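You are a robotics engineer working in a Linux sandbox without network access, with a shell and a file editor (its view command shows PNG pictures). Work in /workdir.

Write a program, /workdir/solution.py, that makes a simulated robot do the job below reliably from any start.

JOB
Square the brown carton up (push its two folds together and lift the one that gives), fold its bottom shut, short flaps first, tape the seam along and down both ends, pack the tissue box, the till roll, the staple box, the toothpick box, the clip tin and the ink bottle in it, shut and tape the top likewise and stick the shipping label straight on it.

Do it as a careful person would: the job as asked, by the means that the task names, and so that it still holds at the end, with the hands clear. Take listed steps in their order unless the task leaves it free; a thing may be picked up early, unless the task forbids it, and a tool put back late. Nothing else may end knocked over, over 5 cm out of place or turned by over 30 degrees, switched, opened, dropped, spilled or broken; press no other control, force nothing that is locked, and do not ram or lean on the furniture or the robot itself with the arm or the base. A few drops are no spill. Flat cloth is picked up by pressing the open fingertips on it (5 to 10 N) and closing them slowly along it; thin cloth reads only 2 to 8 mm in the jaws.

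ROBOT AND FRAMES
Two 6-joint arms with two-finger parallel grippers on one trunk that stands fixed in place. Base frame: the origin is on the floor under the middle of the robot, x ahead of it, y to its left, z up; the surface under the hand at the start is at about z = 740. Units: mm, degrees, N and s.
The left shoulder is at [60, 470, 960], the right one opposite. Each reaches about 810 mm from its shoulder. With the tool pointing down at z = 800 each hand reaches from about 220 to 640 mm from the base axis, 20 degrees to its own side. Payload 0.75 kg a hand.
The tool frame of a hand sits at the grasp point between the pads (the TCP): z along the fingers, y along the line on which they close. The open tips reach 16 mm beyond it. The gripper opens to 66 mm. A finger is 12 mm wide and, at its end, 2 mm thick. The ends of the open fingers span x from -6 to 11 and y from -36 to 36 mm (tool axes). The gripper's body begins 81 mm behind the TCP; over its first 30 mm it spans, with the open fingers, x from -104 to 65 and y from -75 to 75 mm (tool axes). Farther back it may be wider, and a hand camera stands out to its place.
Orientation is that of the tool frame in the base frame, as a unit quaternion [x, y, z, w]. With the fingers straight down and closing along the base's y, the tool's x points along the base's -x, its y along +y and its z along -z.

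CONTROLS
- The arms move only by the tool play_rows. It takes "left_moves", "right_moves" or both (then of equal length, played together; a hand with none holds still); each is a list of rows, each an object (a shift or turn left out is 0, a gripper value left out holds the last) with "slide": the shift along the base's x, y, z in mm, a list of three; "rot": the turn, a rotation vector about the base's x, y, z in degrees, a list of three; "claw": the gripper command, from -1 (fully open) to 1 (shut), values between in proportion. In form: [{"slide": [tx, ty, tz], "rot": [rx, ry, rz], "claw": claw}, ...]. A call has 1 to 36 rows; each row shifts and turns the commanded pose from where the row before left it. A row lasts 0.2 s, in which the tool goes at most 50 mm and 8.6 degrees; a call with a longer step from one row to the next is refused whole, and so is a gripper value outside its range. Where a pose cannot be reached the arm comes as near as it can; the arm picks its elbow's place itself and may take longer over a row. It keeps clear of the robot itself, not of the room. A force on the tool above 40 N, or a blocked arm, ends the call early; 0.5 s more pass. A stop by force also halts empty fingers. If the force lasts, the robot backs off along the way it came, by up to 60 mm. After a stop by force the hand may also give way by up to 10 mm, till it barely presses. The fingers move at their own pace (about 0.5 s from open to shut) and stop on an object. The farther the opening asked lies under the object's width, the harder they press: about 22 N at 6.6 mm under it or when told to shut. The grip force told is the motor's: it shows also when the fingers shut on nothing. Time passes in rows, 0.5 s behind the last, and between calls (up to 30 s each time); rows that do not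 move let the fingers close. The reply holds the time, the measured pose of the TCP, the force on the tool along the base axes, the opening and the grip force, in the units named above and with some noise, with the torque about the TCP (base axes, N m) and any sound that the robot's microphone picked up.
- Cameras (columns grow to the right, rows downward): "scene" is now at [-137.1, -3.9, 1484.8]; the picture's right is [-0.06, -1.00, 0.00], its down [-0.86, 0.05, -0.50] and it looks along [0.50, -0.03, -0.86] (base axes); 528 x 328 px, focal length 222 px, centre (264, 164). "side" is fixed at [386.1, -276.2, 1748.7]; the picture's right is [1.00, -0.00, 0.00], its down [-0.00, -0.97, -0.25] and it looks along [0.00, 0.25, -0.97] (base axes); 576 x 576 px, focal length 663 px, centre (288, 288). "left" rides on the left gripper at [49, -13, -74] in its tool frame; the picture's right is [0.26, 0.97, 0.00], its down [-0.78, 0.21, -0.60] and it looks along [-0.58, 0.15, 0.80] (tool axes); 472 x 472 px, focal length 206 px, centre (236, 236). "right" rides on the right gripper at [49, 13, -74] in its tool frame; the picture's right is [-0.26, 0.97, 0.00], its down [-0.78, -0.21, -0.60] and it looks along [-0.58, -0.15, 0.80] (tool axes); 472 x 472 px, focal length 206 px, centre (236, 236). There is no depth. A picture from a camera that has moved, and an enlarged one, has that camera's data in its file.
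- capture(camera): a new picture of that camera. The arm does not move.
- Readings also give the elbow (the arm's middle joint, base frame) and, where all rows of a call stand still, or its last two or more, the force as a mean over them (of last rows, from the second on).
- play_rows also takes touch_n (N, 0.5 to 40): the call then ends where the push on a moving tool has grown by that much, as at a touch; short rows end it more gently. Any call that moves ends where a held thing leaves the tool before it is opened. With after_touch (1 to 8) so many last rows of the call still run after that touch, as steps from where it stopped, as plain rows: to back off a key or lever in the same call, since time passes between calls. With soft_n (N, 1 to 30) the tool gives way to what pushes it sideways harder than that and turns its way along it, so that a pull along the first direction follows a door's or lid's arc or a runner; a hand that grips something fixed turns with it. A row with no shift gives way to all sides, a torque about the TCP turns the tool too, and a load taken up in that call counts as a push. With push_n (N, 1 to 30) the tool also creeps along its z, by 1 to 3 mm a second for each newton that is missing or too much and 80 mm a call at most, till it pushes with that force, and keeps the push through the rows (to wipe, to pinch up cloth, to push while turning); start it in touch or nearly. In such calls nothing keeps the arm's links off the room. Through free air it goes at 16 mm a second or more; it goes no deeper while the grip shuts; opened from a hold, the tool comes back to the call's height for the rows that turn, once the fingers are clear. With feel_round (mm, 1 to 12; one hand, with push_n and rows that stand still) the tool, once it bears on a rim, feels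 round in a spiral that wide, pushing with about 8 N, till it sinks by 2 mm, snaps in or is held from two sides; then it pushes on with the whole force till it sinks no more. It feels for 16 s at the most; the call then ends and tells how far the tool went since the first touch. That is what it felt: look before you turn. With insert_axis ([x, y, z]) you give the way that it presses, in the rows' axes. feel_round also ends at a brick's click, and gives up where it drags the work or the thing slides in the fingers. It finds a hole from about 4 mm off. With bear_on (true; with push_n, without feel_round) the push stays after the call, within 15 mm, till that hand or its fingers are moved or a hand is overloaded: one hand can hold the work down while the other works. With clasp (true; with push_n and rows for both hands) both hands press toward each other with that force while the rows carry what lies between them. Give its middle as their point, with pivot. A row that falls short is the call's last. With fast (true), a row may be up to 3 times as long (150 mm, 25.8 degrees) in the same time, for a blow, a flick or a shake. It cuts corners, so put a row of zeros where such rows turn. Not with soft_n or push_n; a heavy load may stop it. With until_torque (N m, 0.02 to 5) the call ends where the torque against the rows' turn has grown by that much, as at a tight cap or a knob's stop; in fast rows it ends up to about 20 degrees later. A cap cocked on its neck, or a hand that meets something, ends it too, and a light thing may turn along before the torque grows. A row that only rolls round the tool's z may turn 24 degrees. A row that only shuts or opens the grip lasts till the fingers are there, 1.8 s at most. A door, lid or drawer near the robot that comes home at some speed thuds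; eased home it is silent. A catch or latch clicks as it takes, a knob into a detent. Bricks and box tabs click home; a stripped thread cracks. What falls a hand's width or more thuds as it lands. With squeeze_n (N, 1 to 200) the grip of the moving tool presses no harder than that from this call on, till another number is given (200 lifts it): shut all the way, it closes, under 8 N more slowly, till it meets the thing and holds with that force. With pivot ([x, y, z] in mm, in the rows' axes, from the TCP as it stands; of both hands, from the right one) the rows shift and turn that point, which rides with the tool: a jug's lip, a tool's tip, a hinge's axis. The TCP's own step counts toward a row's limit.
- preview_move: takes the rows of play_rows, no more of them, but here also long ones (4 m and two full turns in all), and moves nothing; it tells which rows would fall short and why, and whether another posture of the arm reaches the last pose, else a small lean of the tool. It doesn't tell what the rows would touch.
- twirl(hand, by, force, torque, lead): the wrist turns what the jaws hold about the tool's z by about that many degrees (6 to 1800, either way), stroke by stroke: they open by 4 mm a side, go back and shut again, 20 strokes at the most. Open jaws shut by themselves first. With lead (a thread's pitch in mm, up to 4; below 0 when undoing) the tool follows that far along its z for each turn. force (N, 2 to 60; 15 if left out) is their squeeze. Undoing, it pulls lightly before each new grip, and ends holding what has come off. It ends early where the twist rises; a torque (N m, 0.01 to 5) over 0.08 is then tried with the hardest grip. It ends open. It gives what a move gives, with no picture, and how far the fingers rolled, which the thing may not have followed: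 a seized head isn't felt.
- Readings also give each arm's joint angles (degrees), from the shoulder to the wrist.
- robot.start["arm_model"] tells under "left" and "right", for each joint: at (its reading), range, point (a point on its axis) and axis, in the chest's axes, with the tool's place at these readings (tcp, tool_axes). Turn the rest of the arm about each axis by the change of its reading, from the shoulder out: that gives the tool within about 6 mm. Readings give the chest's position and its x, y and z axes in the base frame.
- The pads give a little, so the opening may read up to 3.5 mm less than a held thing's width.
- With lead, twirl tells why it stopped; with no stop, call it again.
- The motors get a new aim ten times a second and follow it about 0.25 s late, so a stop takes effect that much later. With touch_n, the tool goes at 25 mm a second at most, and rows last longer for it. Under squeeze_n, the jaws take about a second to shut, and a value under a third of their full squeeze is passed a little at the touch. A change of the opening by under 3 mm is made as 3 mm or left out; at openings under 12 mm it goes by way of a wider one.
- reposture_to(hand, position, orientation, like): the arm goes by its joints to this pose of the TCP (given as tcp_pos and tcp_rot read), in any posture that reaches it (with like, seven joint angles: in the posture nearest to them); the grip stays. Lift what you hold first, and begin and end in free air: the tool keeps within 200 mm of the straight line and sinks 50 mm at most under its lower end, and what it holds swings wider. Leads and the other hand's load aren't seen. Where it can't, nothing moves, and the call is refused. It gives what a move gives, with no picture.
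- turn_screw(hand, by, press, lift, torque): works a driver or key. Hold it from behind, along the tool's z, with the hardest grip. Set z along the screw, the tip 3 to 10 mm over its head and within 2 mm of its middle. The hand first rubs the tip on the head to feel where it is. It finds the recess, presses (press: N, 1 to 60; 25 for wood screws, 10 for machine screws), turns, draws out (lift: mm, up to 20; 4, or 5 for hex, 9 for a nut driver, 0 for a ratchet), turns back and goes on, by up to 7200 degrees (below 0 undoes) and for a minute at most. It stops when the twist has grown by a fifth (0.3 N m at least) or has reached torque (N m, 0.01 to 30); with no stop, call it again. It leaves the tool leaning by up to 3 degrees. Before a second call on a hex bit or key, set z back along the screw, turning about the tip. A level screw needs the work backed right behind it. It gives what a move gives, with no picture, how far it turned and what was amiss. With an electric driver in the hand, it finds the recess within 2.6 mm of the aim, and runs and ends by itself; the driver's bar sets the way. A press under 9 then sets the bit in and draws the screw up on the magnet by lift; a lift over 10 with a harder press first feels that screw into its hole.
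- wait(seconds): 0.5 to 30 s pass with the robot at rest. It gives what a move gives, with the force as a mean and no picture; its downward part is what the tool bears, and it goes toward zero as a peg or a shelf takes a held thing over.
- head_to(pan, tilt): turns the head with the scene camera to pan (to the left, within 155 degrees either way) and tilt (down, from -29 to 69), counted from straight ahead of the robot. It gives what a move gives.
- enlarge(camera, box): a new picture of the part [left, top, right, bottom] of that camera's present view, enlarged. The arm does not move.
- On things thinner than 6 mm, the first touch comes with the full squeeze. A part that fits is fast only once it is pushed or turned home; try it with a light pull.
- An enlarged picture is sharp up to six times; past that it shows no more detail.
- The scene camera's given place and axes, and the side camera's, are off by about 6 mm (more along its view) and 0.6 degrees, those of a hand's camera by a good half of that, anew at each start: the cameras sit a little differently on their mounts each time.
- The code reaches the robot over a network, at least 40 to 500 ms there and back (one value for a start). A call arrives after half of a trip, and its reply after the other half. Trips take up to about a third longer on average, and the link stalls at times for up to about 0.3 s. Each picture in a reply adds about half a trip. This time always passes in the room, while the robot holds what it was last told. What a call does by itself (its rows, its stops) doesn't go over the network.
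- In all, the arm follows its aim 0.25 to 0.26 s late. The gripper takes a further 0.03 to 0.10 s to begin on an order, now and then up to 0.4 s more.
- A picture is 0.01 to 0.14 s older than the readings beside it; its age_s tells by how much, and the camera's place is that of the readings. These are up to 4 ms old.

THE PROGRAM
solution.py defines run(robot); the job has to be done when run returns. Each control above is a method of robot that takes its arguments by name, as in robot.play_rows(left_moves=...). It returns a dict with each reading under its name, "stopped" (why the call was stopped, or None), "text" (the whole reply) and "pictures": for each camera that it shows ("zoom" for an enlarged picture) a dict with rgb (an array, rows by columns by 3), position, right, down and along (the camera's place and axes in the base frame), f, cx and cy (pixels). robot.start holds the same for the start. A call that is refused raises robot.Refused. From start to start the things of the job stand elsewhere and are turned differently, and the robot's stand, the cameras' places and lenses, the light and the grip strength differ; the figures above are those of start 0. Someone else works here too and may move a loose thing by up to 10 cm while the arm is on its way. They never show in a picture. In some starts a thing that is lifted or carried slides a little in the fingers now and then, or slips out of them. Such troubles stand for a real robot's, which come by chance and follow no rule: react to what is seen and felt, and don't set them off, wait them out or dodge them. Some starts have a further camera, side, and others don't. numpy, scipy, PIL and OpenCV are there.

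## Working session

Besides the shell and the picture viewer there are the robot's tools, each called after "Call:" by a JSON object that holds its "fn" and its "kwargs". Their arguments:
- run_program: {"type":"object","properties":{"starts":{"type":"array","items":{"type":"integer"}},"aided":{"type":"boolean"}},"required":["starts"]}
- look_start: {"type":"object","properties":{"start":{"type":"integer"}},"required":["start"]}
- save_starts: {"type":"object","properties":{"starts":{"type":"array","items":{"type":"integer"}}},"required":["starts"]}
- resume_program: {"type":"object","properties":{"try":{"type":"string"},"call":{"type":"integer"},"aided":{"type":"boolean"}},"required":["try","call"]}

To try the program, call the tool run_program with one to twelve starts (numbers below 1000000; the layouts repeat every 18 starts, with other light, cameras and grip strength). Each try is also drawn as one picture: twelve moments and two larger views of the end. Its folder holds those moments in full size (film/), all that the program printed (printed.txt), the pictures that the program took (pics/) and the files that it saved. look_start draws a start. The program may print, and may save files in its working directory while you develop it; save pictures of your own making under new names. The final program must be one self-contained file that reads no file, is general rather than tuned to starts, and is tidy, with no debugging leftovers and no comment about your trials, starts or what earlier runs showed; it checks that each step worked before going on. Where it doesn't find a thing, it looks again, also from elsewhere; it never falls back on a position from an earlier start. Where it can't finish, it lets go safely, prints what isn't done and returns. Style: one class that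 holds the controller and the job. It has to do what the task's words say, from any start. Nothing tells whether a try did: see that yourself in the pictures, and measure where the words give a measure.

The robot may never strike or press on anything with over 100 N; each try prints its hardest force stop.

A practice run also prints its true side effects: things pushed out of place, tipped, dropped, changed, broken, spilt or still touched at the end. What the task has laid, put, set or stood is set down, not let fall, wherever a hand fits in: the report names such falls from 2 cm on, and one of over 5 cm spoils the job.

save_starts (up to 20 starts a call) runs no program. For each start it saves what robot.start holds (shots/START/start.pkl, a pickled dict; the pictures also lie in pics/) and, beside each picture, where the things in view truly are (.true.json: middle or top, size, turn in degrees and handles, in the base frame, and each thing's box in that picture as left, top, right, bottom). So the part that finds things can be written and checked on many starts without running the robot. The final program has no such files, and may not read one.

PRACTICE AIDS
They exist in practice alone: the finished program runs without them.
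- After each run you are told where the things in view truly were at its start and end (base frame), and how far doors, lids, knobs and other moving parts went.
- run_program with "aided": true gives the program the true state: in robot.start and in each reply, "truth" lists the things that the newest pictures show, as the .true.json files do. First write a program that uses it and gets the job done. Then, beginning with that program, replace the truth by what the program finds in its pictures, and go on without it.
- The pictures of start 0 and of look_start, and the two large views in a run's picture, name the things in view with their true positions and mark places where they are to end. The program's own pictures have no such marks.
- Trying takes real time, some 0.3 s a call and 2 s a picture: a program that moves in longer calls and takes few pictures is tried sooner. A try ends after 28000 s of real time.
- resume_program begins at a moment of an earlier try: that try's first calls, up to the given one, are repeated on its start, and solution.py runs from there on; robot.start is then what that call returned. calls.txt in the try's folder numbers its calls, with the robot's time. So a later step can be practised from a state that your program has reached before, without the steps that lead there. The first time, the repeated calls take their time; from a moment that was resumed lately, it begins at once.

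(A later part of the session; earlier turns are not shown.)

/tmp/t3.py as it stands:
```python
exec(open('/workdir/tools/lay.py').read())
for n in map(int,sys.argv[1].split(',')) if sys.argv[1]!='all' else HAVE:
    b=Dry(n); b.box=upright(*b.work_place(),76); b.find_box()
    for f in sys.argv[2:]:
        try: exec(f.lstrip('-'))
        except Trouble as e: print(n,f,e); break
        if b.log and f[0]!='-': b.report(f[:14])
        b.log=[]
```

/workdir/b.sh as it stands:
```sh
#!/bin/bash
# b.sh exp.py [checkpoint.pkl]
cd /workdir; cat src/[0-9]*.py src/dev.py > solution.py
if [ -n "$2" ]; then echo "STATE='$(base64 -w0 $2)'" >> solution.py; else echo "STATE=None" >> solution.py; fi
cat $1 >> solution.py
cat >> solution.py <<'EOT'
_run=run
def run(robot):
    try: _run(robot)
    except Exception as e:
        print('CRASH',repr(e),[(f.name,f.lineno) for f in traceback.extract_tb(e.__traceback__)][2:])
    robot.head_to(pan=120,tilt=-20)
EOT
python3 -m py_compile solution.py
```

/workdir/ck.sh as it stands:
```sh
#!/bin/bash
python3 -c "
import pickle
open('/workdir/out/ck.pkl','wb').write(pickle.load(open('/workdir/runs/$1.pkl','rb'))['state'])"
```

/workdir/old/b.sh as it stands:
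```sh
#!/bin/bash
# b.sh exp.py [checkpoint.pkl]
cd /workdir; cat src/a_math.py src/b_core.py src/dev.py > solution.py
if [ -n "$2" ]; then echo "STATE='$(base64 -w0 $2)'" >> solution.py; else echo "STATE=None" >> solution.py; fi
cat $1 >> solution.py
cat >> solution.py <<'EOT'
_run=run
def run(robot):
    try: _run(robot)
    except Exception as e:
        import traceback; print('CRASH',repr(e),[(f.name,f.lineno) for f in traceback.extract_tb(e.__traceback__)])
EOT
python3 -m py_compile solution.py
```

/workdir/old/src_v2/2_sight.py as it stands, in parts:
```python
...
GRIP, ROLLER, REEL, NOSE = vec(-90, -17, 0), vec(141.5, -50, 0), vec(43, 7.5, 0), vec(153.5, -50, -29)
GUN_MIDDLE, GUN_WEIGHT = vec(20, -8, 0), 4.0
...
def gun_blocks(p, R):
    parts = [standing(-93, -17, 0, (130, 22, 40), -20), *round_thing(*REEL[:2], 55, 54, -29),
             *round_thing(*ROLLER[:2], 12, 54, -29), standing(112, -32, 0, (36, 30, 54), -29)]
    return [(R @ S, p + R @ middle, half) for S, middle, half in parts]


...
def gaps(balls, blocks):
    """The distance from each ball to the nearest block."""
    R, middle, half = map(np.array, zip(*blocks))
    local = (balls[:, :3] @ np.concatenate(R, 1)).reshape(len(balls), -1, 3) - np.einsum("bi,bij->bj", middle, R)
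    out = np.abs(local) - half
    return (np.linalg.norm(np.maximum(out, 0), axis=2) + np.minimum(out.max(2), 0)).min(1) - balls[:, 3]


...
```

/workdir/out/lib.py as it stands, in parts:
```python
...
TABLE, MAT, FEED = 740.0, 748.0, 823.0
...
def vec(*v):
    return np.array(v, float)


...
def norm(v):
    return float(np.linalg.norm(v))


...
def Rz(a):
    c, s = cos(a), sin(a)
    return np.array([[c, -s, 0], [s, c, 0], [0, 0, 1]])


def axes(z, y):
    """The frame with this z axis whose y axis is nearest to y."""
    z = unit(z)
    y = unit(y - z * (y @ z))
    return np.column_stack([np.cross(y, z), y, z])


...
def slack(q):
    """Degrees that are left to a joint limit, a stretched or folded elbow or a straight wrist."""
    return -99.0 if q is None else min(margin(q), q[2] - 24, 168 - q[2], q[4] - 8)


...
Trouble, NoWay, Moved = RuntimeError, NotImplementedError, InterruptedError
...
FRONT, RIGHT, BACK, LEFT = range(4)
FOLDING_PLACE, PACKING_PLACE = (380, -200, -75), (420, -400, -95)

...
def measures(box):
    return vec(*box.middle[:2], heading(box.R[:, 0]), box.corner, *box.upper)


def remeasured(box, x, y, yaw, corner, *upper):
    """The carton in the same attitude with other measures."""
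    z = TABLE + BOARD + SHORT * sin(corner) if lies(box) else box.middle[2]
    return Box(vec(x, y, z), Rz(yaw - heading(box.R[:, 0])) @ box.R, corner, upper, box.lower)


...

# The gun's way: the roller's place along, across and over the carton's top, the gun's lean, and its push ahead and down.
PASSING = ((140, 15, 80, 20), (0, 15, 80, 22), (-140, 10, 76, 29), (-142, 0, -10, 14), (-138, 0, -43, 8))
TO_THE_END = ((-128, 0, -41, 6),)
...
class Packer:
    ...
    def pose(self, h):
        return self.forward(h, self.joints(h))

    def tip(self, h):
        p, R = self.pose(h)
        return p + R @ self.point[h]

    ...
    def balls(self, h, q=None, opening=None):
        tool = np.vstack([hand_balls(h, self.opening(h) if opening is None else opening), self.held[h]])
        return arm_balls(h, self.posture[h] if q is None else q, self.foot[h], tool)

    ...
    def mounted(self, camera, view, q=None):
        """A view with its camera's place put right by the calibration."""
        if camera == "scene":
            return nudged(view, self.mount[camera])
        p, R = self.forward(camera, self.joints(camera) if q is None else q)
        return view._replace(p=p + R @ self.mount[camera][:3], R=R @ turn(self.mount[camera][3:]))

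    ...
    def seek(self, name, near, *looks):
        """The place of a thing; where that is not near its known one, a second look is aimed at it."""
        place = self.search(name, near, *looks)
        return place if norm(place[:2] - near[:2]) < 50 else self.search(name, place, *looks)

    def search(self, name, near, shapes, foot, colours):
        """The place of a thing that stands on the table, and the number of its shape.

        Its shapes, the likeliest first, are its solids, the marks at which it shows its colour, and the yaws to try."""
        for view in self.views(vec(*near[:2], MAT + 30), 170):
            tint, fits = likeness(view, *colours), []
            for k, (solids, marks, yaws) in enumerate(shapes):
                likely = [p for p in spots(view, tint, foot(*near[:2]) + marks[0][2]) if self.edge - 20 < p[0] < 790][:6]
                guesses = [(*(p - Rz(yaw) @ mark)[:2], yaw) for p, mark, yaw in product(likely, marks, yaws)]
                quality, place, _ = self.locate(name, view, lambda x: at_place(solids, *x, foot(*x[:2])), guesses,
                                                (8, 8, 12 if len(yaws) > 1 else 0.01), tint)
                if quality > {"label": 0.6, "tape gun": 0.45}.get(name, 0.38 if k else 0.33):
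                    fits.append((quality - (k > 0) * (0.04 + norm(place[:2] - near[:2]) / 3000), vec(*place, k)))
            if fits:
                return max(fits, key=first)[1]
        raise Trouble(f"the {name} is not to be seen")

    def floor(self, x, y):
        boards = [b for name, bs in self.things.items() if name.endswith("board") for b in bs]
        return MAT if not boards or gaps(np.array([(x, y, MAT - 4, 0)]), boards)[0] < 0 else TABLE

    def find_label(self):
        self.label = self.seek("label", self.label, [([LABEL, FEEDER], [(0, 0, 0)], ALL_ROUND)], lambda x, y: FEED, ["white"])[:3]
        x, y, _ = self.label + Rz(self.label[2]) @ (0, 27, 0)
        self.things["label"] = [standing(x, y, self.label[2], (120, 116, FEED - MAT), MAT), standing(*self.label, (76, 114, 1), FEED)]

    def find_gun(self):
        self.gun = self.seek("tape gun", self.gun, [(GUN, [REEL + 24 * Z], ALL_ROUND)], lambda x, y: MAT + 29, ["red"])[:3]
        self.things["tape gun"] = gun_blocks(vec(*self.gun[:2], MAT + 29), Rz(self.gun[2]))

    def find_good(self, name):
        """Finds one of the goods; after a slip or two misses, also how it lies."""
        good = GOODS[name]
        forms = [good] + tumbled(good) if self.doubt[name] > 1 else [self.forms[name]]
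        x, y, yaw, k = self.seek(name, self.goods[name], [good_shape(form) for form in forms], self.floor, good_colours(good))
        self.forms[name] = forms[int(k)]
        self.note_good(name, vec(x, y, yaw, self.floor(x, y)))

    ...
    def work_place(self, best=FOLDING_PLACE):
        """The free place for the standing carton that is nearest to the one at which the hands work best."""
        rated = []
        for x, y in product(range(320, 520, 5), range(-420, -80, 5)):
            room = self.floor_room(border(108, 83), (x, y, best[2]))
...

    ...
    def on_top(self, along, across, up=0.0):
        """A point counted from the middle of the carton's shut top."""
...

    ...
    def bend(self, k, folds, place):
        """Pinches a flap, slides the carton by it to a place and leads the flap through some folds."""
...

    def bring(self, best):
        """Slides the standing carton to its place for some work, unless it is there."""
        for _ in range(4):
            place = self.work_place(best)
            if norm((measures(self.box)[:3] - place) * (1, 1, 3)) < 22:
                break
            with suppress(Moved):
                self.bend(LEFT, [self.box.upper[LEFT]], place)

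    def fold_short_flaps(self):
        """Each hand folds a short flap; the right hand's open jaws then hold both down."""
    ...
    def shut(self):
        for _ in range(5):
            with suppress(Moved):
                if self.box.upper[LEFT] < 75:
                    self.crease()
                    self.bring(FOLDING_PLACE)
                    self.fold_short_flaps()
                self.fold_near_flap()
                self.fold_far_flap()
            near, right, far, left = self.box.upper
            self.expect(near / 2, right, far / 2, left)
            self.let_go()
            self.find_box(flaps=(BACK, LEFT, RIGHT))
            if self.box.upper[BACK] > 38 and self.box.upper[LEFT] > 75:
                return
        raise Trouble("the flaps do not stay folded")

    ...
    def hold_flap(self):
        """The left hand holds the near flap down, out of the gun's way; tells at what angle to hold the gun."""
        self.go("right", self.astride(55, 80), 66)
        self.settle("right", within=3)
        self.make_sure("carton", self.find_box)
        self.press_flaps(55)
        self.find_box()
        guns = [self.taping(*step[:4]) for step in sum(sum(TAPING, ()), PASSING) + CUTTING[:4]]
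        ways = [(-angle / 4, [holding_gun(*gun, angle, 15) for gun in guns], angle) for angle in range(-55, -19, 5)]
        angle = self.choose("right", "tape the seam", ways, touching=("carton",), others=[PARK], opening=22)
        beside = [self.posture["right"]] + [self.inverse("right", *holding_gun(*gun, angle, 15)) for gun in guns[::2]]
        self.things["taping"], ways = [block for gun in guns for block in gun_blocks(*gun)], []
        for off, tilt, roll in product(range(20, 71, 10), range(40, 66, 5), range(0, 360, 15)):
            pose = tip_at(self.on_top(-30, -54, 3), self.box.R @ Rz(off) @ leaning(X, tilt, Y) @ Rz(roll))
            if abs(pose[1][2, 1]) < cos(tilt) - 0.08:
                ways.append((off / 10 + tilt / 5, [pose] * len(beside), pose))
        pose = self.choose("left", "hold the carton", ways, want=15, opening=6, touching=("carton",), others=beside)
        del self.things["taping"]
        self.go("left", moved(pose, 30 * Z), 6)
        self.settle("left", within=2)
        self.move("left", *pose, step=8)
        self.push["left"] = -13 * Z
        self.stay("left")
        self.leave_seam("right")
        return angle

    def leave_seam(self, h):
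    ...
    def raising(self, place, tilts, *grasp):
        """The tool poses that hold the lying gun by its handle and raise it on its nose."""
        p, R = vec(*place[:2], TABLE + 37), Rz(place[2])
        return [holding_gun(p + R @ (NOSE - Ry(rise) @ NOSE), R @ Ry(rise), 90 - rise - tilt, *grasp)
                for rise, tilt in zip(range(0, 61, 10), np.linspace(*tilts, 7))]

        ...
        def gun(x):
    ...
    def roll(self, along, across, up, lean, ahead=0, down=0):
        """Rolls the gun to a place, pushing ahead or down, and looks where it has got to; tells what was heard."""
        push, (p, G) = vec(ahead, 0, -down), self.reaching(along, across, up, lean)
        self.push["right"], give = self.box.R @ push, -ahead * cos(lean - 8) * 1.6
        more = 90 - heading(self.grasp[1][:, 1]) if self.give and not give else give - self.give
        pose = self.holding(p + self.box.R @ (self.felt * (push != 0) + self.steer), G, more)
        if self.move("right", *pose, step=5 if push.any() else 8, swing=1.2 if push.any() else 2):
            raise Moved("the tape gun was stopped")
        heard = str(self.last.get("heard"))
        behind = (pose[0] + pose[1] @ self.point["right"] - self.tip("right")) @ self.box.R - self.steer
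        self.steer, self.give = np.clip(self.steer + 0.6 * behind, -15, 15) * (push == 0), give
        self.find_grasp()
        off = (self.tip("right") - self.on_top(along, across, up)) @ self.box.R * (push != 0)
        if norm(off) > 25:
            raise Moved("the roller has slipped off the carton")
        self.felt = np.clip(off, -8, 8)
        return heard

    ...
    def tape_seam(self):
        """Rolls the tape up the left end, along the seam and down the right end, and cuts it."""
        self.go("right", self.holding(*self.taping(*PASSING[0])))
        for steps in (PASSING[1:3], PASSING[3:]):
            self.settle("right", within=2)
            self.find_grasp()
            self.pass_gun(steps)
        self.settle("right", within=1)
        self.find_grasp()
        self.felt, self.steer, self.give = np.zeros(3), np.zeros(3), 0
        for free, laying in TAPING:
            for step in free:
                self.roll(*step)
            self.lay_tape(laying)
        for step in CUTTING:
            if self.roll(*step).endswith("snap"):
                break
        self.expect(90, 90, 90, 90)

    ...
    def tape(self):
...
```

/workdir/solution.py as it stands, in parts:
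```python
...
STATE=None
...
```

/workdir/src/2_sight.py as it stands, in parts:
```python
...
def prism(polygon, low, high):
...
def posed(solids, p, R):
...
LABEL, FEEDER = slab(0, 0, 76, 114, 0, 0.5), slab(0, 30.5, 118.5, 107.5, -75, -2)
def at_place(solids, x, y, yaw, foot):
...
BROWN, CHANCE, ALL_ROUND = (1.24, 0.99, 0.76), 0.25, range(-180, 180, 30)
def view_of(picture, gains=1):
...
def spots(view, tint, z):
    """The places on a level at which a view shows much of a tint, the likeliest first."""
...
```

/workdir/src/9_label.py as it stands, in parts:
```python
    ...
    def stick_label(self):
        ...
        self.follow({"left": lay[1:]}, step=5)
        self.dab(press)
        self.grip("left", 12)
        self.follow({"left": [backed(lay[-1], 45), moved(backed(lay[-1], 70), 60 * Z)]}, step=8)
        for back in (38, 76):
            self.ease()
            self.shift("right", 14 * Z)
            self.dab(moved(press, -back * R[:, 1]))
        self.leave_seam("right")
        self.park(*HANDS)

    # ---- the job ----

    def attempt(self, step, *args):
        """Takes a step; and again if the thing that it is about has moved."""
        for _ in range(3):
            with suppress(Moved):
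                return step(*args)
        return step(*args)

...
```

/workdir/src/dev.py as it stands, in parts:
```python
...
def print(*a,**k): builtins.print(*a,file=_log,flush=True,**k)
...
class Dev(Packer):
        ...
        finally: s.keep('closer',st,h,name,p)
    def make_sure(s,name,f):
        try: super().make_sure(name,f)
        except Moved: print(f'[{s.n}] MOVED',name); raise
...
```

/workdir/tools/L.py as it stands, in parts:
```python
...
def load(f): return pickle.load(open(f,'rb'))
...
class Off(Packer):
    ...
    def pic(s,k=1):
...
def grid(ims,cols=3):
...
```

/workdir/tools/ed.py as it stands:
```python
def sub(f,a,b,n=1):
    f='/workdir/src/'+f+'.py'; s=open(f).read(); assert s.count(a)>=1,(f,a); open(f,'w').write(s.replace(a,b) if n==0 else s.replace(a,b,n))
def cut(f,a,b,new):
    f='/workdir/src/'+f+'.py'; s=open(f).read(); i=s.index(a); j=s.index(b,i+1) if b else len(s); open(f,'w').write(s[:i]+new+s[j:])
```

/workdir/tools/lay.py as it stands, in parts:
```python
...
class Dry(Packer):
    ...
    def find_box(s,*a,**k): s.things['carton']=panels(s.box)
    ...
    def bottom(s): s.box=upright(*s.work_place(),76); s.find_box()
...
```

```bash
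cd /workdir && sed -n '/^def slab/,/^def likeness/p' src/2_sight.py | head -190
```

```text
def slab(x, y, length, width, low, high):
    return prism(vec(x, y) + np.array([(1, 1), (-1, 1), (-1, -1), (1, -1)]) * (length / 2, width / 2), low, high)


def drum(x, y, radius, low, high):
    turns = np.linspace(0, 360, 12 + int(radius / 2), endpoint=False)
    return prism([(x + radius * cos(a), y + radius * sin(a)) for a in turns], low, high)


def solids_of(blocks):
    return [middle + slab(0, 0, 2, 2, -1, 1) * half @ R.T for R, middle, half in blocks]


def posed(solids, p, R):
    return [p + solid @ R.T for solid in solids]


GUN = [slab(-86, -17.4, 127.5, 20, -14.5, 14.5), drum(*REEL[:2], 53.7, -24, 24), drum(*REEL[:2], 38, 0, 24.4),
       drum(*ROLLER[:2], 12, -27, 27), prism([(-38, -33), (151, -52), (70, 21.3), (-38, 23.7)], -29, -27)]
LABEL, FEEDER = slab(0, 0, 76, 114, 0, 0.5), slab(0, 30.5, 118.5, 107.5, -75, -2)


def at_place(solids, x, y, yaw, foot):
    return posed(solids, vec(x, y, foot), Rz(yaw))


def drooping(p, R, aside, ahead, yaw, *droops):
    """The label as it hangs from fingertips at p, R: three strips, each with its own droop."""
    strips, p = [], p + R @ (aside, 0, 0)
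    for k, droop in enumerate(droops):
        S = R @ Rz(yaw) @ Rx(-droop)
        p = p + S[:, 1] * (38 if k else 38 - PINCH + ahead)
        strips += posed([slab(0, -19, 76, 38, 0, 0.2)], p, S)
    return strips


def good_solids(good):
    R = turn(good.tumble).round()
    a, b, c = np.abs(R @ good.size)
    parts = [drum(0, 0, a / 2, 0, c) if a == b else slab(0, 0, a, b, 0, c)]
    if good.colour == "ink":
        parts = [drum(0, 0, a / 2, 0, 39), drum(0, 0, 9, 50, c)]
    return posed(parts, (Z * good.size[2] - R[:, 2] * c) / 2, R)


def good_shape(good):
    marks = [(x, 0, 0.7 * good.size[2]) for x in ((-26, 0, 14) if good.colour == "ink" and good.tumble[1] else [0])]
    return good_solids(good), marks, [0] if is_round(good) else ALL_ROUND if good.colour == "ink" else ALL_ROUND[6:]


def good_colours(good):
    return [good.colour, "card"] + ["grey"] * (good.colour in ("yellow", "green", "blue"))


def first_hit(solids, origin, directions):
    """The multiple of each direction at which its ray meets a solid, and the normal there."""
    nearest, facing = np.full(len(directions), 1e9), np.zeros((len(directions), 3))
    for low, high in solids:
        up = high[0] - low[0]
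        normals = np.vstack([np.cross(np.roll(low, -1, 0) - low, up), up, -up])
        normals /= np.linalg.norm(normals, axis=1, keepdims=True)
        slope = normals @ directions.T + 1e-12
        reach = ((np.vstack([low, high[0], low[0]]) - origin) * normals).sum(1)[:, None] / slope
        enter, leave = np.where(slope < 0, reach, 0), np.where(slope > 0, reach, 1e9).min(0)
        hit = (enter.max(0) < np.minimum(leave, nearest)) & (enter.max(0) > 0)
        nearest[hit], facing[hit] = enter[:, hit].max(0), normals[enter[:, hit].argmax(0)]
    return nearest, facing


def edge_marks(solids, step):
    """Marks along the solids' edges: the numbers of an edge's two corners and the part of the way between them."""
    ends, first = [], 0
    for n in (solid.shape[1] for solid in solids):
        ends += [(first + a, first + b) for i in range(n) for a, b in ((i, (i + 1) % n), (n + i, n + (i + 1) % n), (i, n + i))]
        first += 2 * n
    lengths = np.linalg.norm(np.diff(np.vstack([solid.reshape(-1, 3) for solid in solids])[ends], axis=1)[:, 0], axis=1)
    return np.array([(a, b, (k + 0.5) / count) for (a, b), count in zip(ends, np.ceil((lengths - 3.6) / step))
                     for k in range(int(count))])


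def placed(solids, marks, on=0.0):
    a, b = np.vstack([solid.reshape(-1, 3) for solid in solids])[marks[:, :2].T.astype(int)]
    return a + (b - a) * (marks[:, 2:] + on)


# Pictures. A view is a picture with its camera's place p and axes R (right, down, along).

View = namedtuple("View", "rgb p R f centre")
BROWN, CHANCE, ALL_ROUND = (1.24, 0.99, 0.76), 0.25, range(-180, 180, 30)


def view_of(picture, gains=1):
    R = Rotation.from_matrix(np.column_stack([picture[k] for k in ("right", "down", "along")])).as_matrix()
    rgb = cv2.GaussianBlur(np.float32(np.asarray(picture["rgb"]) * gains), (0, 0), 0.6)
    return View(rgb, vec(*picture["position"]), R, picture["f"], vec(picture["cx"], picture["cy"]) - 0.5)


def nudged(view, by):
    return view._replace(p=view.p + by[:3], R=turn(by[3:]) @ view.R)


def project(view, points):
    d = (points - view.p) @ view.R
    return view.centre + view.f * d[..., :2] / np.maximum(d[..., 2:], 1)


def rays(view, pixels):
    return np.concatenate([(pixels - view.centre) / view.f, np.ones_like(pixels[..., :1])], -1) @ view.R.T


def on_level(view, pixels, z):
    d = rays(view, pixels)
    return view.p + d * (z - view.p[2]) / d[..., 2:]


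def shown(view, pixels, border=3):
    return ((pixels > border) & (pixels < np.array(view.rgb.shape[1::-1]) - 1 - border)).all(-1)


def sample(image, pixels):
    """The image's values at an array of pixels; 0 outside."""
    grid = np.clip(pixels, -9, 9999).astype(np.float32).reshape(-1, pixels.shape[-2], 2)
    return cv2.remap(image, grid, None, cv2.INTER_LINEAR).reshape(pixels.shape[:-1] + image.shape[2:])


def level_grid(middle, reach, z, step):
    """The points of a level square, with x along the rows and y along the columns."""
    run = np.arange(-reach, reach + step / 2, step)
    return np.stack(np.broadcast_arrays(middle[0] + run[:, None], middle[1] + run, z), -1)


def balance(view, points, colour=(1, 1, 1)):
    """The gains that give most of some points a known colour in a camera's pictures."""
    seen = sample(view.rgb, project(view, points)).reshape(-1, 3)
    seen = np.vstack([seen[seen.max(1) > 40], colour])
    return colour / np.median(seen / seen.mean(1, keepdims=True), 0)


def warmth(rgb):
    """About 0.18 on card and wood, about 0 on grey."""
    return (rgb[..., 0] - rgb[..., 2]) / (rgb.sum(-1) + 25)


def seen_edges(view, solids, step, clutter=((), ())):
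    """The marks on the edges that a view shows, their outward normals in the picture, and which are on the outline.

    The clutter is the solids and the balls that may hide them."""
    marks = edge_marks(solids, step)
    at, depth = project(view, placed(solids, marks)), (placed(solids, marks) - view.p) @ view.R[:, 2]
    along = project(view, placed(solids, marks, 0.01)) - at + 1e-9
    normal = along[:, ::-1] * (-1, 1) / np.linalg.norm(along, axis=1, keepdims=True)
    (a, face_a), (b, face_b) = (first_hit(solids, view.p, rays(view, at + k * normal)) for k in (0.01, -0.01))
    normal[a < b] *= -1
    keep = shown(view, at) & (np.minimum(a, b) > depth - 1.5) & ((np.abs(a - b) > 2.5) | ((face_a * face_b).sum(1) < 0.8))
    keep &= first_hit(clutter[0], view.p, rays(view, at))[0] > depth - 6
    if len(clutter[1]):
        far = (clutter[1][:, :3] - view.p) @ view.R[:, 2]
        behind = cdist(at, project(view, clutter[1][:, :3])) < view.f * (clutter[1][:, 3] + 4) / far
        keep &= ~(behind & (far < depth[:, None]) & (far > 25)).any(1)
    return marks[keep], normal[keep], np.maximum(a, b)[keep] > 1e8


# Colours: the hue and how far it may be off, and the least and most saturation and brightness.
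COLOURS = {"card": (26, 10, 0.22, 0.64, 0.15, 9), "grey": (0, 360, -1, 0.07, 0.35, 1.3), "white": (0, 360, -1, 0.16, 1.2, 9),
           "red": (0, 14, 0.5, 2, 0.2, 9), "yellow": (47, 10, 0.45, 2, 0.2, 9),
           "green": (155, 35, 0.1, 2, 0.3, 9), "blue": (212, 10, 0.18, 2, 0.4, 9), "ink": (232, 10, 0.45, 2, 0.2, 9)}


def likeness(view, colour, *ground):
```

```bash
cd /workdir && sed -n '/^def likeness/,/^def register/p' src/2_sight.py | head -90; cat > /tmp/a.py <<'EOF'
exec(open('/workdir/tools/L.py').read())
s=Off('runs/125_start66/v_0223_seek.pkl')
print({t['name']:(t['centre'],t['yaw'],t['tilt']) for t in s.d['truth'] if 'gun' in t['name']})
def pv(n):
    d=json.load(open(f'runs/125_start66/pics/{n}_zoom.json')); d['rgb']=cv2.imread(f'runs/125_start66/pics/{n}_zoom.png')[:,:,::-1]
    return s.mounted('scene',view_of(d,s.gains['scene']))
ims=[]
for n in(254,255):
    s.view=pv(n); s.fits=[]
    try: s.find_gun()
    except Exception as e: print(e)
    print(s.fits[0][:2]); ims.append(s.pic())
grid(ims,2)
EOF
python3 /tmp/a.py
```

```text
def likeness(view, colour, *ground):
    """How much each pixel has of a colour, from 0 to 1, less what it has of the colours of the ground."""
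    h, s, v = cv2.split(cv2.cvtColor(view.rgb, cv2.COLOR_RGB2HSV))
    v = v / max(30, np.percentile(v[::4, ::4], 65))

    def share(hue, off, pale, deep, dark, bright):
        within = [(off - np.abs(wrap(h - hue))) / 6, (s - pale) / 0.08, (deep - s) / 0.08, (v - dark) / 0.2, (bright - v) / 0.2]
        return np.clip(np.min(within, 0) + 0.5, 0, 1)

    return np.float32(share(*COLOURS[colour]) - sum(share(*COLOURS[other]) for other in ground))


def edge_profiles(view, at, normal, run, tint):
    """How sharp an edge runs across each normal at each distance, from 0 to 1; less where the tint is not inside it."""
    sideways = normal[:, ::-1] * (-1, 1)
    lines = at[:, None] + run[:, None] * normal[:, None]
    strips = np.array([sample(view.rgb, lines + k * sideways[:, None]) for k in (-1.5, 0, 1.5)])
    across = np.linalg.norm(gaussian_filter1d(strips.mean(0), 1.2, axis=1, order=1), axis=2) * 2
    along = np.linalg.norm(strips[0] - strips[2], axis=2) / 3
    sharp = np.maximum(0, across - along) / (gaussian_filter1d(strips[1].mean(2), 6, axis=1) + 30)
    peaks = (across == maximum_filter1d(across, 3, axis=1)) * shown(view, lines) * sharp / (sharp + 0.03)
    inside = 1 if tint is None else sample(tint, lines - 2.5 * normal[:, None])
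    return peaks * (0.8 + 0.2 * inside) + np.minimum(inside, 0) * (0.2 + 0.5 * peaks)


def fit(view, shape, guess, spread, tint=None, clutter=((), ())):
    """The numbers near a guess for which a shape's edges lie on the picture's, how well (0 to 1), and over what length."""
    x, spread, dice = np.array(guess, float), np.array(spread, float), np.random.default_rng(0)
    step = max(4, np.ptp(np.hstack(shape(x)), axis=(0, 1)).max() / 22)
    for scale, width in ((1, 4), (0.35, 2.2), (0.12, 1.5)):
        marks, normal, outer = seen_edges(view, shape(x), step, clutter)
        if len(marks) < 20:
            return 0.0, x, 0.0
        at, weight = project(view, placed(shape(x), marks)), (1 + outer) / ((1 + outer).sum() + 12)
        slopes = np.array([((project(view, placed(shape(x + d), marks)) - at) * normal).sum(1) * 100 for d in np.diag(spread / 100)])
        reach = int(np.clip(2.5 * scale * np.linalg.norm(slopes, axis=0).max(), 6, 60))
        run, tent = np.arange(-reach, reach + 0.1, 0.5), -(np.arange(-8, 9) / 2 / width) ** 2
        profiles = grey_dilation(edge_profiles(view, at, normal, run, tint), structure=tent[None])
        mean, scatter = np.zeros(len(x)), np.eye(len(x)) * scale ** 2
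        for count in (1500, 500, 300, 200, 200, 200):
            tries = dice.multivariate_normal(mean, scatter, count)
            cells = np.clip(2 * (tries @ slopes + reach) + 0.5, 0, 4 * reach).astype(int)
            scores = profiles[np.arange(len(at)), cells] @ weight
            best = tries[np.argsort(0.003 * ((tries + (x - guess) / spread) ** 2).sum(1) - scores)[:24]]
            mean, scatter = best[:8].mean(0), np.cov(best.T) + scatter / 8
        x = x + mean * spread
    return float(scores.max()), x, (scores.max() - CHANCE) * (1 + outer).sum() * step


def spots(view, tint, z):
    """The places on a level at which a view shows much of a tint, the likeliest first."""
    grid = level_grid((450, -100), 660, z, 4)
    amount = cv2.GaussianBlur(sample(np.maximum(tint, 0), project(view, grid)), (0, 0), 3)
    peaks = (amount == cv2.dilate(amount, np.ones((9, 9)))) & (amount > 0.12)
    return grid[peaks][np.argsort(-amount[peaks])]


def card_edges(view, at, normal, reach):
    """Where card gives way to grey along each normal, and whether it does."""
    run = np.arange(-reach - 3, reach + 3.1, 0.5)
    strip = sample(view.rgb, at[:, None] + run[:, None] * normal[:, None])
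    warm = warmth(strip)
    fall = -gaussian_filter1d(warm, 1.5, axis=1, order=1)
    i, j = np.arange(len(at)), fall[:, 6:-6].argmax(1) + 6
    found = (warm[i, j - 6] - warm[i, j + 6] > 0.08) & (strip[i, j + 6].mean(1) > 0.3 * strip[i, j - 6].mean(1))
    a, b, c = fall[i, j - 1], fall[i, j], fall[i, j + 1]
    return at + normal * (run[j] + 0.5 * np.clip((a - c) / (2 * (a - 2 * b + c) - 1e-9), -1, 1))[:, None], found


def register(view, place):
{}
the tape gun is not to be seen
(0.3616823280409137, array([ 485.9, -631.9,   66. ]))
the tape gun is not to be seen
(0.3681975660819403, array([ 485.3, -636. ,   65.2]))
```

```bash
cd /workdir && cat > /tmp/e.py <<'EOF'
exec(open('/workdir/tools/ed.py').read())
sub('4_look','''    def search(self, name, near, shapes, foot, colours):
        """The place of a thing that stands on the table, and the number of its shape.
''','''    def search(self, name, near, shapes, resting, colours):
        """The place of a thing that rests on the table, and the number of its shape.
''')
sub('4_look',"spots(view, tint, foot(*near[:2]) + marks[0][2])","spots(view, tint, resting(*near[:3])[0][2] + marks[0][2])")
sub('4_look',"lambda x: at_place(solids, *x, foot(*x[:2])), guesses,","lambda x: posed(solids, *resting(*x)), guesses,")
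cut('4_look','    def floor(self, x, y):','    def find_label','''    def floor(self, x, y):
        """The height of the table, or of a board on it, at a place or at many."""
        boards = [b for name, bs in self.things.items() if name.endswith("board") for b in bs]
        off = gaps(np.column_stack(np.broadcast_arrays(x, y, MAT - 4, 0)), boards) > 0 if boards else np.zeros_like(x)
        return np.where(off, TABLE, MAT).reshape(np.shape(x))

    def on_floor(self, x, y, yaw):
        return vec(x, y, self.floor(x, y)), Rz(yaw)

    def lying_gun(self, x, y, yaw):
        """The pose in which the gun comes to rest at a place; over a board's edge it tilts."""
        sole = GUN_SOLE @ Rz(yaw).T + (x, y, 0)
        heights = (self.floor(*sole.T[:2]) - sole[:, 2] - SLOPES @ GUN_SOLE[:, :2].T).max(1)
        k = np.argmin(heights + SLOPES @ GUN_MIDDLE[:2])
        return vec(x, y, heights[k]), Rz(yaw) @ axes(vec(*-SLOPES[k], 1), Y)

''')
sub('4_look','''        self.label = self.seek("label", self.label, [([LABEL, FEEDER], [(0, 0, 0)], ALL_ROUND)], lambda x, y: FEED, ["white"])[:3]''',
'''        self.label = self.seek("label", self.label, [([LABEL, FEEDER], [(0, 0, 0)], ALL_ROUND)],
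                               lambda x, y, yaw: (vec(x, y, FEED), Rz(yaw)), ["white"])[:3]''')
sub('4_look','lambda x, y: MAT + 29, ["red"]','self.lying_gun, ["red"]')
sub('4_look','gun_blocks(vec(*self.gun[:2], MAT + 29), Rz(self.gun[2]))','gun_blocks(*self.lying_gun(*self.gun))')
sub('4_look','for form in forms], self.floor, good','for form in forms], self.on_floor, good')
sub('7_tape','p, R = vec(*place[:2], TABLE + 37), Rz(place[2])','p, R = self.lying_gun(*place)')
sub('2_shapes','''
# The gun's way:''','''PLATE = ((-38, -33), (151, -52), (70, 21.3), (-38, 23.7))
GUN_SOLE = np.array([(*p, -29) for k in range(4) for p in np.linspace(PLATE[k - 1], PLATE[k], 12)] + [(-150, -17, -14.5)]
                    + [REEL + Rz(a) @ (54, 0, -24) for a in range(0, 360, 30)])
SLOPES = np.array(list(product(range(-12, 13), repeat=2))) / 100

# The gun's way:''')
sub('2_sight','prism([(-38, -33), (151, -52), (70, 21.3), (-38, 23.7)], -29, -27)','prism(PLATE, -29, -27)')
EOF
python3 /tmp/e.py; grep -n "def prism" -A4 src/2_sight.py; python3 /tmp/a.py
```

```text
5:def prism(polygon, low, high):
6-    return np.array([[(x, y, z) for x, y in polygon] for z in (low, high)], float)
7-
8-
9-def slab(x, y, length, width, low, high):
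{}
(0.5233832339766206, array([ 490. , -635.9,   70.3]))
(0.5333397081759695, array([ 490.7, -635.8,   70.7]))
```

View /workdir/out/m.png

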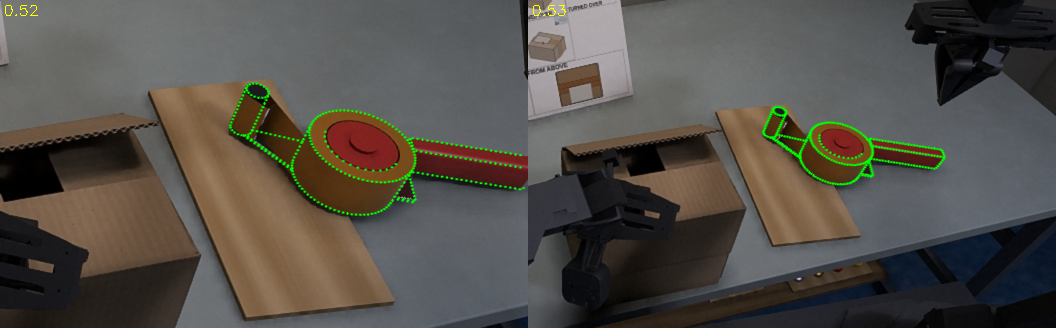

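```bash
cd /workdir && cat > /tmp/e.py <<'EOF'
exec(open('/workdir/tools/ed.py').read())
sub('4_look','"tape gun": 0.45}','"tape gun": 0.42}')
sub('7_tape','''        self.things["taping"], ways = [block for gun in guns for block in gun_blocks(*gun)], []
''','''        self.things["taping"], ways = [block for gun in guns for block in gun_blocks(*gun)], []
        self.things["taping"] += [(R, middle, half + 38) for R, middle, half in self.things["trunk"]]
''')
sub('7_tape','''        self.leave_seam("right")
        return angle
''','''        self.leave_seam("right")
        if norm(self.pose("left")[0] - pose[0]) > 15:
            raise Moved("the left hand has slipped off the carton")
        return angle
''')
sub('7_tape','''        self.steer, self.give = np.clip(self.steer + 0.6 * behind, -15, 15) * (push == 0), give
''','''        self.steer, self.give = np.clip(self.steer + 0.6 * behind * (push == 0), -35, 35), give
''')
sub('7_tape','''            for step in free:
                self.roll(*step)
''','''            for step in free + free[-1:] * 3:
                if norm(self.tip("right") - self.on_top(*step[:3])) > 3.5:
                    self.roll(*step)
''')
sub('6_fold','''    def bring(self, best):
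        """Slides the standing carton to its place for some work, unless it is there."""
        for _ in range(4):
            place = self.work_place(best)
            if norm((measures(self.box)[:3] - place) * (1, 1, 3)) < 22:
                break
            with suppress(Moved):
                self.bend(LEFT, [self.box.upper[LEFT]], place)
''','''    def bring(self, best):
        """Slides the standing carton by a flap to its place for some work, unless it is there."""
        for _ in range(4):
            place, k = self.work_place(best), LEFT if self.box.upper[LEFT] < 75 else BACK
            if norm((measures(self.box)[:3] - place) * (1, 1, 3)) < (22 if k == LEFT else 45) or self.box.upper[k] > 75:
                break
            with suppress(Moved, NoWay):
                self.bend(k, [self.box.upper[k]], place)
''')
sub('6_fold','''                    self.fold_short_flaps()
''','''                    self.fold_short_flaps()
                else:
                    self.bring(TAPING_PLACE)
''')
sub('2_shapes','FOLDING_PLACE, PACKING_PLACE = (380, -200, -75), (420, -400, -95)','FOLDING_PLACE, TAPING_PLACE, PACKING_PLACE = (380, -200, -75), (375, -205, -84), (420, -400, -95)')
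sub('7_tape','''            with suppress(Moved):
                self.attempt(self.take_gun, self.hold_flap())''','''            self.bring(TAPING_PLACE)
            with suppress(Moved, Trouble):
                self.attempt(self.take_gun, self.hold_flap())''')
sub('dev','''    def make_sure(s,name,f):''','''    def tape_seam(s):
        try: super().tape_seam()
        except Exception as e: print(f'[{s.n}] ABORT',repr(e)); raise
    def make_sure(s,name,f):''')
EOF
python3 /tmp/e.py; cat src/9_label.py; cat dry.sh tools/t3.py
```

```text
    # ---- the label ----

    def plan_label(self):
        """The left hand's poses for peeling and for laying the label, and the label's place on a long flap."""
        start, ways = vec(*self.label[:2], FEED) + Rz(self.label[2]) @ (0, PINCH - 57, 0), []
        for skew, flip in product(range(-70, 71, 5), (1, -1)):
            peels, lays = [], []
            for dip in (15, 20, 25):
                pose = tip_at(start, leaning(Rz(self.label[2] + skew) @ Y, 90 - dip, flip * Z))
                poses = [backed(pose, 35), pose] + [moved(pose, Rz(self.label[2]) @ by) for by in PEELING]
                peels.append((abs(dip - 15), poses, poses))
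            for spin, along, across in product((-90, 90), (0, -12, -24, -36), (-40, 40)):
                p, R = self.on_top(along, across), self.box.R @ Rz(spin)
                poses = [tip_at(p + R @ (0, *at), R @ Rx(-20) @ axes(Rz(skew) @ Y, flip * Z)) for at in LAYING]
                lays.append((across / 20 - along / 6, poses + [backed(poses[-1], 45)], (poses, p, R)))
            a, peel = self.rate("left", peels, want=14, least=2, opening=20, touching=("label",))
            b, lay = self.rate("left", lays, want=14, least=2, opening=12, touching=("carton",))
            ways.append((a + b + (skew / 12) ** 2, peel, lay))
        cost, peel, lay = min(ways, key=first)
        if cost == np.inf:
            raise NoWay("the left hand finds no way to bring the label to the carton")
        return peel, *lay

    def find_held_label(self, p, R):
        """How far the label in the left hand is beside its place on the carton and turned from it, as the right hand sees it."""
        view, tip = self.see("right"), self.tip("left")
        quality, x, _ = self.locate("carton", view, lambda x: drooping(tip, R, *x), [(0, 0, yaw, 30, 34, 38) for yaw in range(-24, 25, 8)],
                                 (4, 4, 4, 5, 6, 8), likeness(view, "white", "card"))
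        if quality < 0.4:
            raise Moved("the label is not in the hand")
        box = self.fit_box(view, self.box, spread=(4, 4, 0.01, 0.01, 0.01))[1]
        print('held label', round(quality, 2), x, box.middle - self.box.middle); self.dump('label', view=view, tip=tip, R=R, x=x, box=tuple(box))
        return (tip - p + self.box.middle - box.middle) @ R[:, 0] + x[0], x[2]

    def dab(self, pose):
        self.move("right", *moved(pose, 14 * Z), step=15)
        self.move("right", *pose, step=5)
        self.push["right"] = -8 * Z
        self.stay("right", hold=2)

    def stick_label(self):
        self.find_label()
        self.find_box()
        peel, lay, p, R = self.plan_label()
        self.go("left", peel[0], 20)
        self.settle("left")
        self.make_sure("label", self.find_label)
        self.move("left", *peel[1], step=8)
        self.settle("left")
        self.grip("left", 0, 200)
        self.follow({"left": peel[2:]}, step=10)
        self.held["left"] = carried(np.array([(x, y, -0.7 * y, 16) for x in (-25, 25) for y in (25, 50, 75)]),
                                    vec(0, 0, TIP), lay[0][1].T @ R)
        self.go("left", lay[0])
        self.settle("left")
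        self.held["left"], ways = np.zeros((0, 4)), []
        for tilt, flip in product(range(-40, 41, 8), (1, -1)):
            S = leaning(-R[:, 1], tilt, -flip * R[:, 0])
            poses = [tip_at(p + R @ at, S) for at in ((0, 58, 110), (0, 38, 0))]
            ways.append((abs(tilt - 20) / 4 - 10 * flip, poses, poses))
        over, press = self.choose("right", "the label", ways, opening=40, touching=("carton",))
        self.go("right", over, 40)
        aside, yaw = self.find_held_label(p, R)
        lay = [tip_at(tcp + S[:, 2] * TIP - aside * R[:, 0], Rz(-yaw) @ S) for tcp, S in lay]
        self.move("left", *lay[0])
        self.settle("left", within=1)
        self.follow({"left": lay[1:]}, step=5)
        self.dab(press)
        self.grip("left", 12)
        self.follow({"left": [backed(lay[-1], 45), moved(backed(lay[-1], 70), 60 * Z)]}, step=8)
        for back in (38, 76):
            self.ease()
            self.shift("right", 14 * Z)
            self.dab(moved(press, -back * R[:, 1]))
        self.leave_seam("right")
        self.park(*HANDS)

    # ---- the job ----

    def attempt(self, step, *args):
        """Takes a step; and again if the thing that it is about has moved."""
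        for _ in range(3):
            with suppress(Moved):
                return step(*args)
        return step(*args)

    def get_bearings(self):
        self.swing_to({h: PARK for h in HANDS})
        self.calibrate()
        self.survey()

    def label_box(self):
        self.attempt(self.stick_label)
#!/bin/bash
cd /workdir; export OMP_NUM_THREADS=1
python3 tools/t3.py 0,2,4,6,8,10,12,14,16 "$@" > /tmp/o0 2>&1 & python3 tools/t3.py 1,3,5,7,9,11,13,15,17 "$@" > /tmp/o1 2>&1; wait; cat /tmp/o0 /tmp/o1 | sort -s -n -k1,1
exec(open('/workdir/tools/lay.py').read())
import traceback
for n in map(int,sys.argv[1].split(',')) if sys.argv[1]!='all' else HAVE:
    b=Dry(n)
    for f in sys.argv[2:]:
        try: exec(f.lstrip('-'))
        except Trouble as e: print(n,f,'FAIL',e,[x.name for x in traceback.extract_tb(e.__traceback__)][2:],b.note[:150]); break
        if b.log and f[0]!='-': b.report(f[2:9])
        b.log=[]; b.note=''
```

```bash
cd /workdir && sed -n 60,100p tools/lay.py
```

```text
        with contextlib.redirect_stdout(io.StringIO()): super().bare_length()
        return 0
    def carry(s,h,n,*a,**k):
        s.width=s.forms[n].width
        try: r=super().carry(h,n,*a,**k); y=s.goods[n][1]
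        finally: s.width=2
        s.note+=f" {h[0] if y<300 else chr(65)}:{n[:3]}"; return r
    def draw_near(s,n):
        super().draw_near(n); s.note+=f' SW:{n[:3]}'; p=s.tip('left'); d=unit((A(*s.goods[n][:2],0)-p)*(1,1,0)); s.note_good(n,A(*(p-9*d)[:2],*s.goods[n][2:]))
    def bottom(s): s.box=upright(*s.work_place(),76); s.find_box()
    def packing(s): s.box=Box(A(*s.work_place(PACKING_PLACE)[:2],792.25),Rz(-95),90,(0,0,0,0),(90,)*4); s.find_box()
    def top(s,f=0):
        for n in GOODS: s.things.pop(n,0)
        s.box=Box(A(*s.work_place()[:2],792.25),Rz(-95),90,(f,)*4,(90,)*4); s.find_box(); s.note=f'{s.box.middle[:2]}'
    def take_gun(s,a): s.width=22; r=super().take_gun(a); s.width=2; return r
    def plan_label(s):
        r=super().plan_label(); s.note+=f" skew {wrap(heading(r[0][1][1][:,2])-s.label[2]-90):.0f} dir {heading(r[3][:,1]):.0f} v {(r[2]-s.box.middle)@s.box.R[:,1]:.0f}"; return r
def resumed(run,ck):
    b=Dry(int(run.split('start')[1])%18); f=f'/workdir/runs/{run}/{ck}.pkl'
    d=pickle.loads(zlib.decompress(load(f)['state'] if ck[0]=='v' else open(f,'rb').read()))
    b.__dict__.update({k:v for k,v in d.items() if k!='known'}); b.box=Box(*b.box); b.forms={k:Good(*v) for k,v in b.forms.items()}; return b
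def why(b,h,q,opening):
    B=b.balls(h,q,opening); return sorted((round(gaps(B,bs).min()),n,int(gaps(B,bs).argmin())) for n,bs in b.things.items())[:4]
Dry.note_tape=lambda *a:0
```

```bash
cd /workdir && cat > /tmp/a.py <<'EOF'
exec(open('/workdir/tools/lay.py').read())
import traceback
n=int(sys.argv[1])
for top in (0,1):
  for d in [(0,0,0),(-25,0,0),(25,0,0),(45,0,0),(0,-30,0),(0,30,0),(0,0,-10),(0,0,10),(-20,-20,-8),(25,-25,0)]:
    b=Dry(n); b.top() if top else b.bottom(); p=b.work_place(TAPING_PLACE)+d
    b.box=remeasured(b.box,*p,90,45,88,45,88); b.find_box()
    try:
        a=b.hold_flap(); q=b.posture['left']; print(top,np.round(p),a,'slack %.0f trunk %.0f'%(slack(q),gaps(b.balls('left'),b.things['trunk']).min()),'tilt %.0f'%np.degrees(np.arccos(-b.goal['left'][1][2,2])),'y %.2f'%b.goal['left'][1][2,1],'x %.2f'%b.goal['left'][1][2,0])
    except Trouble as e: print(top,np.round(p),e)
EOF
python3 /tmp/a.py 8
```

```text
0 [ 385. -205.  -84.] -25 slack 20 trunk 100 tilt 45 y 0.18 x 0.68
0 [ 360. -205.  -84.] -20 slack 22 trunk 100 tilt 45 y 0.18 x 0.68
0 [ 410. -205.  -84.] -30 slack 21 trunk 95 tilt 50 y 0.38 x 0.66
0 [ 430. -205.  -84.] -30 slack 19 trunk 100 tilt 50 y 0.38 x 0.66
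0 [ 385. -235.  -84.] -20 slack 16 trunk 106 tilt 55 y -0.00 x -0.82
0 [ 385. -175.  -84.] -30 slack 25 trunk 129 tilt 40 y 0.64 x -0.00
0 [ 385. -205.  -94.] -30 slack 22 trunk 127 tilt 40 y 0.64 x -0.00
0 [ 385. -205.  -74.] -25 slack 16 trunk 101 tilt 55 y 0.00 x -0.82
0 [ 365. -225.  -92.] -20 slack 21 trunk 100 tilt 45 y 0.18 x 0.68
0 [ 410. -230.  -84.] -25 slack 17 trunk 116 tilt 60 y 0.22 x -0.84
1 [ 385. -205.  -84.] -20 slack 15 trunk 52 tilt 45 y 0.61 x 0.35
1 [ 360. -205.  -84.] -20 slack 10 trunk 51 tilt 40 y 0.45 x 0.45
1 [ 410. -205.  -84.] -20 slack 16 trunk 69 tilt 55 y -0.00 x -0.82
1 [ 430. -205.  -84.] -20 slack 15 trunk 88 tilt 55 y -0.00 x -0.82
1 [ 385. -235.  -84.] -20 slack 9 trunk 58 tilt 50 y 0.20 x -0.74
1 [ 385. -175.  -84.] -20 slack 17 trunk 63 tilt 40 y 0.56 x 0.32
1 [ 385. -205.  -94.] -20 slack 18 trunk 76 tilt 40 y 0.64 x -0.00
1 [ 385. -205.  -74.] -20 slack 7 trunk 52 tilt 45 y 0.61 x 0.35
1 [ 365. -225.  -92.] -20 slack 16 trunk 52 tilt 45 y 0.61 x 0.35
1 [ 410. -230.  -84.] -20 slack 10 trunk 69 tilt 55 y -0.00 x -0.82
```

```bash
cd /workdir && cat > e.py <<'EOF'
def run(robot):
    b=Dev(robot,STATE)
    b.find_box(b.box._replace(upper=(50, 90, 50, 90))); b.tape(); print('DONE')
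EOF
./ck.sh 125_start62/v_0881_box; ./b.sh e.py out/ck.pkl; cat t.sh
```

```text
#!/bin/bash
# compact taping log
r=${1:-$(ls /workdir/runs | tail -1)}
sed 's/  */ /g; s/\[ /[/g; s/ q=0[.0-9]*//; s/ st \[[^]]*\]//; s/^\[[0-9]*\] //; s/ lean [-0-9]*//; s/ TRUE \[[-0-9]* \([-0-9]*\) [-0-9]*\]/ T\1/; s/ pin \[\([-0-9]*\)[^]]*\]/ p\1/; s/ wag / /; s/ at / /; s/[][]//g; s/120.5/W/' /workdir/runs/$r/log.txt | cut -c1-120
```

Call:
{"fn": "resume_program", "kwargs": {"try": "125_start62", "call": 880, "aided": true}}

```text
start 62: the program ran to its end; ended at 1629 s after 151 calls; force stops 0; side effects: none; picture: runs/126_start62/film.png
truly, at the start (base frame, mm): tissue box middle [524.0, 239.0, 768.0], turned -23.0 degrees; brown carton inside top [447.0, -122.0, 823.0], turned -94.0 degrees; till roll middle [465.0, 95.0, 776.0], turned -113.0 degrees; staple box middle [435.0, 276.0, 761.0], turned -23.0 degrees; toothpick box middle [375.0, 132.0, 763.0], turned -23.0 degrees; clip tin middle [405.0, 204.0, 762.0], turned -113.0 degrees; ink bottle middle [495.0, 167.0, 779.0], turned -113.0 degrees; shipping label middle [601.0, 123.0, 823.0], turned -113.0 degrees; brown carton left bottom flap middle [406.0, -95.0, 748.0], turned to 0.0 degrees (shut 90.0, open 0.0); brown carton front bottom flap middle [400.0, -120.0, 742.0], turned to 0.0 degrees (shut 90.0, open 0.0); brown carton left wall middle [493.0, -100.0, 748.0], turned to 2.0 degrees (shut 90.0, open 0.0); brown carton back bottom flap middle [390.0, -279.0, 751.0], turned to 0.0 degrees (shut 90.0, open 0.0); brown carton back wall middle [481.0, -285.0, 751.0], turned to 178.0 degrees (shut 90.0, open 0.0); goods board middle [527.0, 154.0, 744.0], turned -113.0 degrees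; brown carton left top flap middle [580.0, -106.0, 748.0], turned to 0.0 degrees (shut 90.0, open 0.0); brown carton front top flap middle [582.0, -131.0, 742.0], turned to 0.0 degrees (shut 90.0, open 0.0)
truly, at the end (base frame, mm): brown carton middle [482.0, -254.0, 792.0], turned -92.0 degrees; tissue box middle [423.0, -307.0, 767.0], turned -45.0 degrees; brown carton inside top [400.0, -251.0, 748.0], turned -92.0 degrees; till roll middle [442.0, -188.0, 776.0], turned 88.0 degrees; staple box middle [371.0, -201.0, 760.0], turned 132.0 degrees; toothpick box middle [370.0, -202.0, 788.0], turned 132.0 degrees; clip tin middle [422.0, -306.0, 801.0], turned -17.0 degrees; ink bottle middle [345.0, -260.0, 775.0], turned -147.0 degrees; shipping label middle [601.0, 123.0, 823.0], turned -113.0 degrees; red tape gun middle [409.0, -491.0, 777.0], turned -7.0 degrees; brown carton right top flap middle [398.0, -318.0, 839.0], turned to 90.0 degrees (shut 90.0, open 0.0); brown carton right wall middle [396.0, -358.0, 792.0], turned to 89.8 degrees (shut 90.0, open 0.0); tape gun board middle [421.0, -496.0, 744.0], turned -97.0 degrees; brown carton back top flap middle [359.0, -250.0, 843.0], turned to 90.3 degrees (shut 90.0, open 0.0); brown carton front top flap middle [442.0, -253.0, 843.0], turned to 90.2 degrees (shut 90.0, open 0.0); brown carton back wall middle [319.0, -249.0, 792.0], turned to 90.2 degrees (shut 90.0, open 0.0)
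truly, parts that move: brown carton left bottom flap turns from 90 (shut) to 0 (open) degrees: 0 at the start, 0 to 94.7 on the way, 89.7 at the end; brown carton front bottom flap turns from 90 (shut) to 0 (open) degrees: 0 at the start, -1.5 to 90.3 on the way, 90 at the end; brown carton left wall turns from 90 (shut) to 0 (open) degrees: 2 at the start, 2 to 135 on the way, 89.8 at the end; brown carton back bottom flap turns from 90 (shut) to 0 (open) degrees: 0 at the start, -7.4 to 90.3 on the way, 90 at the end; brown carton back wall turns from 90 (shut) to 0 (open) degrees: 178 at the start, 45 to 178 on the way, 90.2 at the end; brown carton left top flap turns from 90 (shut) to 0 (open) degrees: 0 at the start, -2.9 to 91.3 on the way, 90 at the end; brown carton front top flap turns from 90 (shut) to 0 (open) degrees: 0 at the start, -5.9 to 90.3 on the way, 90.2 at the end; brown carton back top flap turns from 90 (shut) to 0 (open) degrees: 0 at the start, 0 to 90.3 on the way, 90.3 at the end
```

```bash
cd /workdir && grep -v "^\[[0-9]*\] -\?[0-9]\|grasp" runs/126_start62/log.txt | cut -c1-150; ./t.sh | tail -5; cat > e.py <<'EOF'
def run(robot):
    b=Dev(robot,STATE)
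    b.tape(); print('DONE')
EOF
./b.sh e.py runs/125_start57/ck_398.pkl
```

```text
[881] box U [ 426 -269  -82   90   51   88   52   86] q=0.64x2 off [  7 -39   0   0] err [-1 -1  0  0  0  1  1 -1] dz -0
[884] box U [ 413 -258  -86   90   51   90   51   84] q=0.65 off [-12  10  -4   0] err [-1 -2  0  0 -4  2  0 -3] dz -0
[884] MOVED carton
[886] box U [ 408 -254  -88   90   49   90   52   83] q=0.66 off [-6  4 -2  0] err [-1 -1  0  0 -5  2  1 -4] dz -0
[886] MOVED carton
[888] box U [ 400 -253  -92   90   49   92   52   84] q=0.65 off [-8  1 -4  0] err [ 0 -1  0 -1 -6 92  0 -3] dz -0
[888] MOVED carton
[908] grip right 21.7 30.4
[1030] tape 999999999999999999999 333333333 976433323
DONE
W 0 -41 45 -3 0 122 11 -46 a=-20 p-13 -2 6 
W 0 -41 38 -3 0 125 5 -42 a=-19 p-13 -2 7 snap
grasp 282 -94 11 a=-10 p-13 -2 1 T-99
tape 999999999999999999999 333333333 976433323
DONE
```

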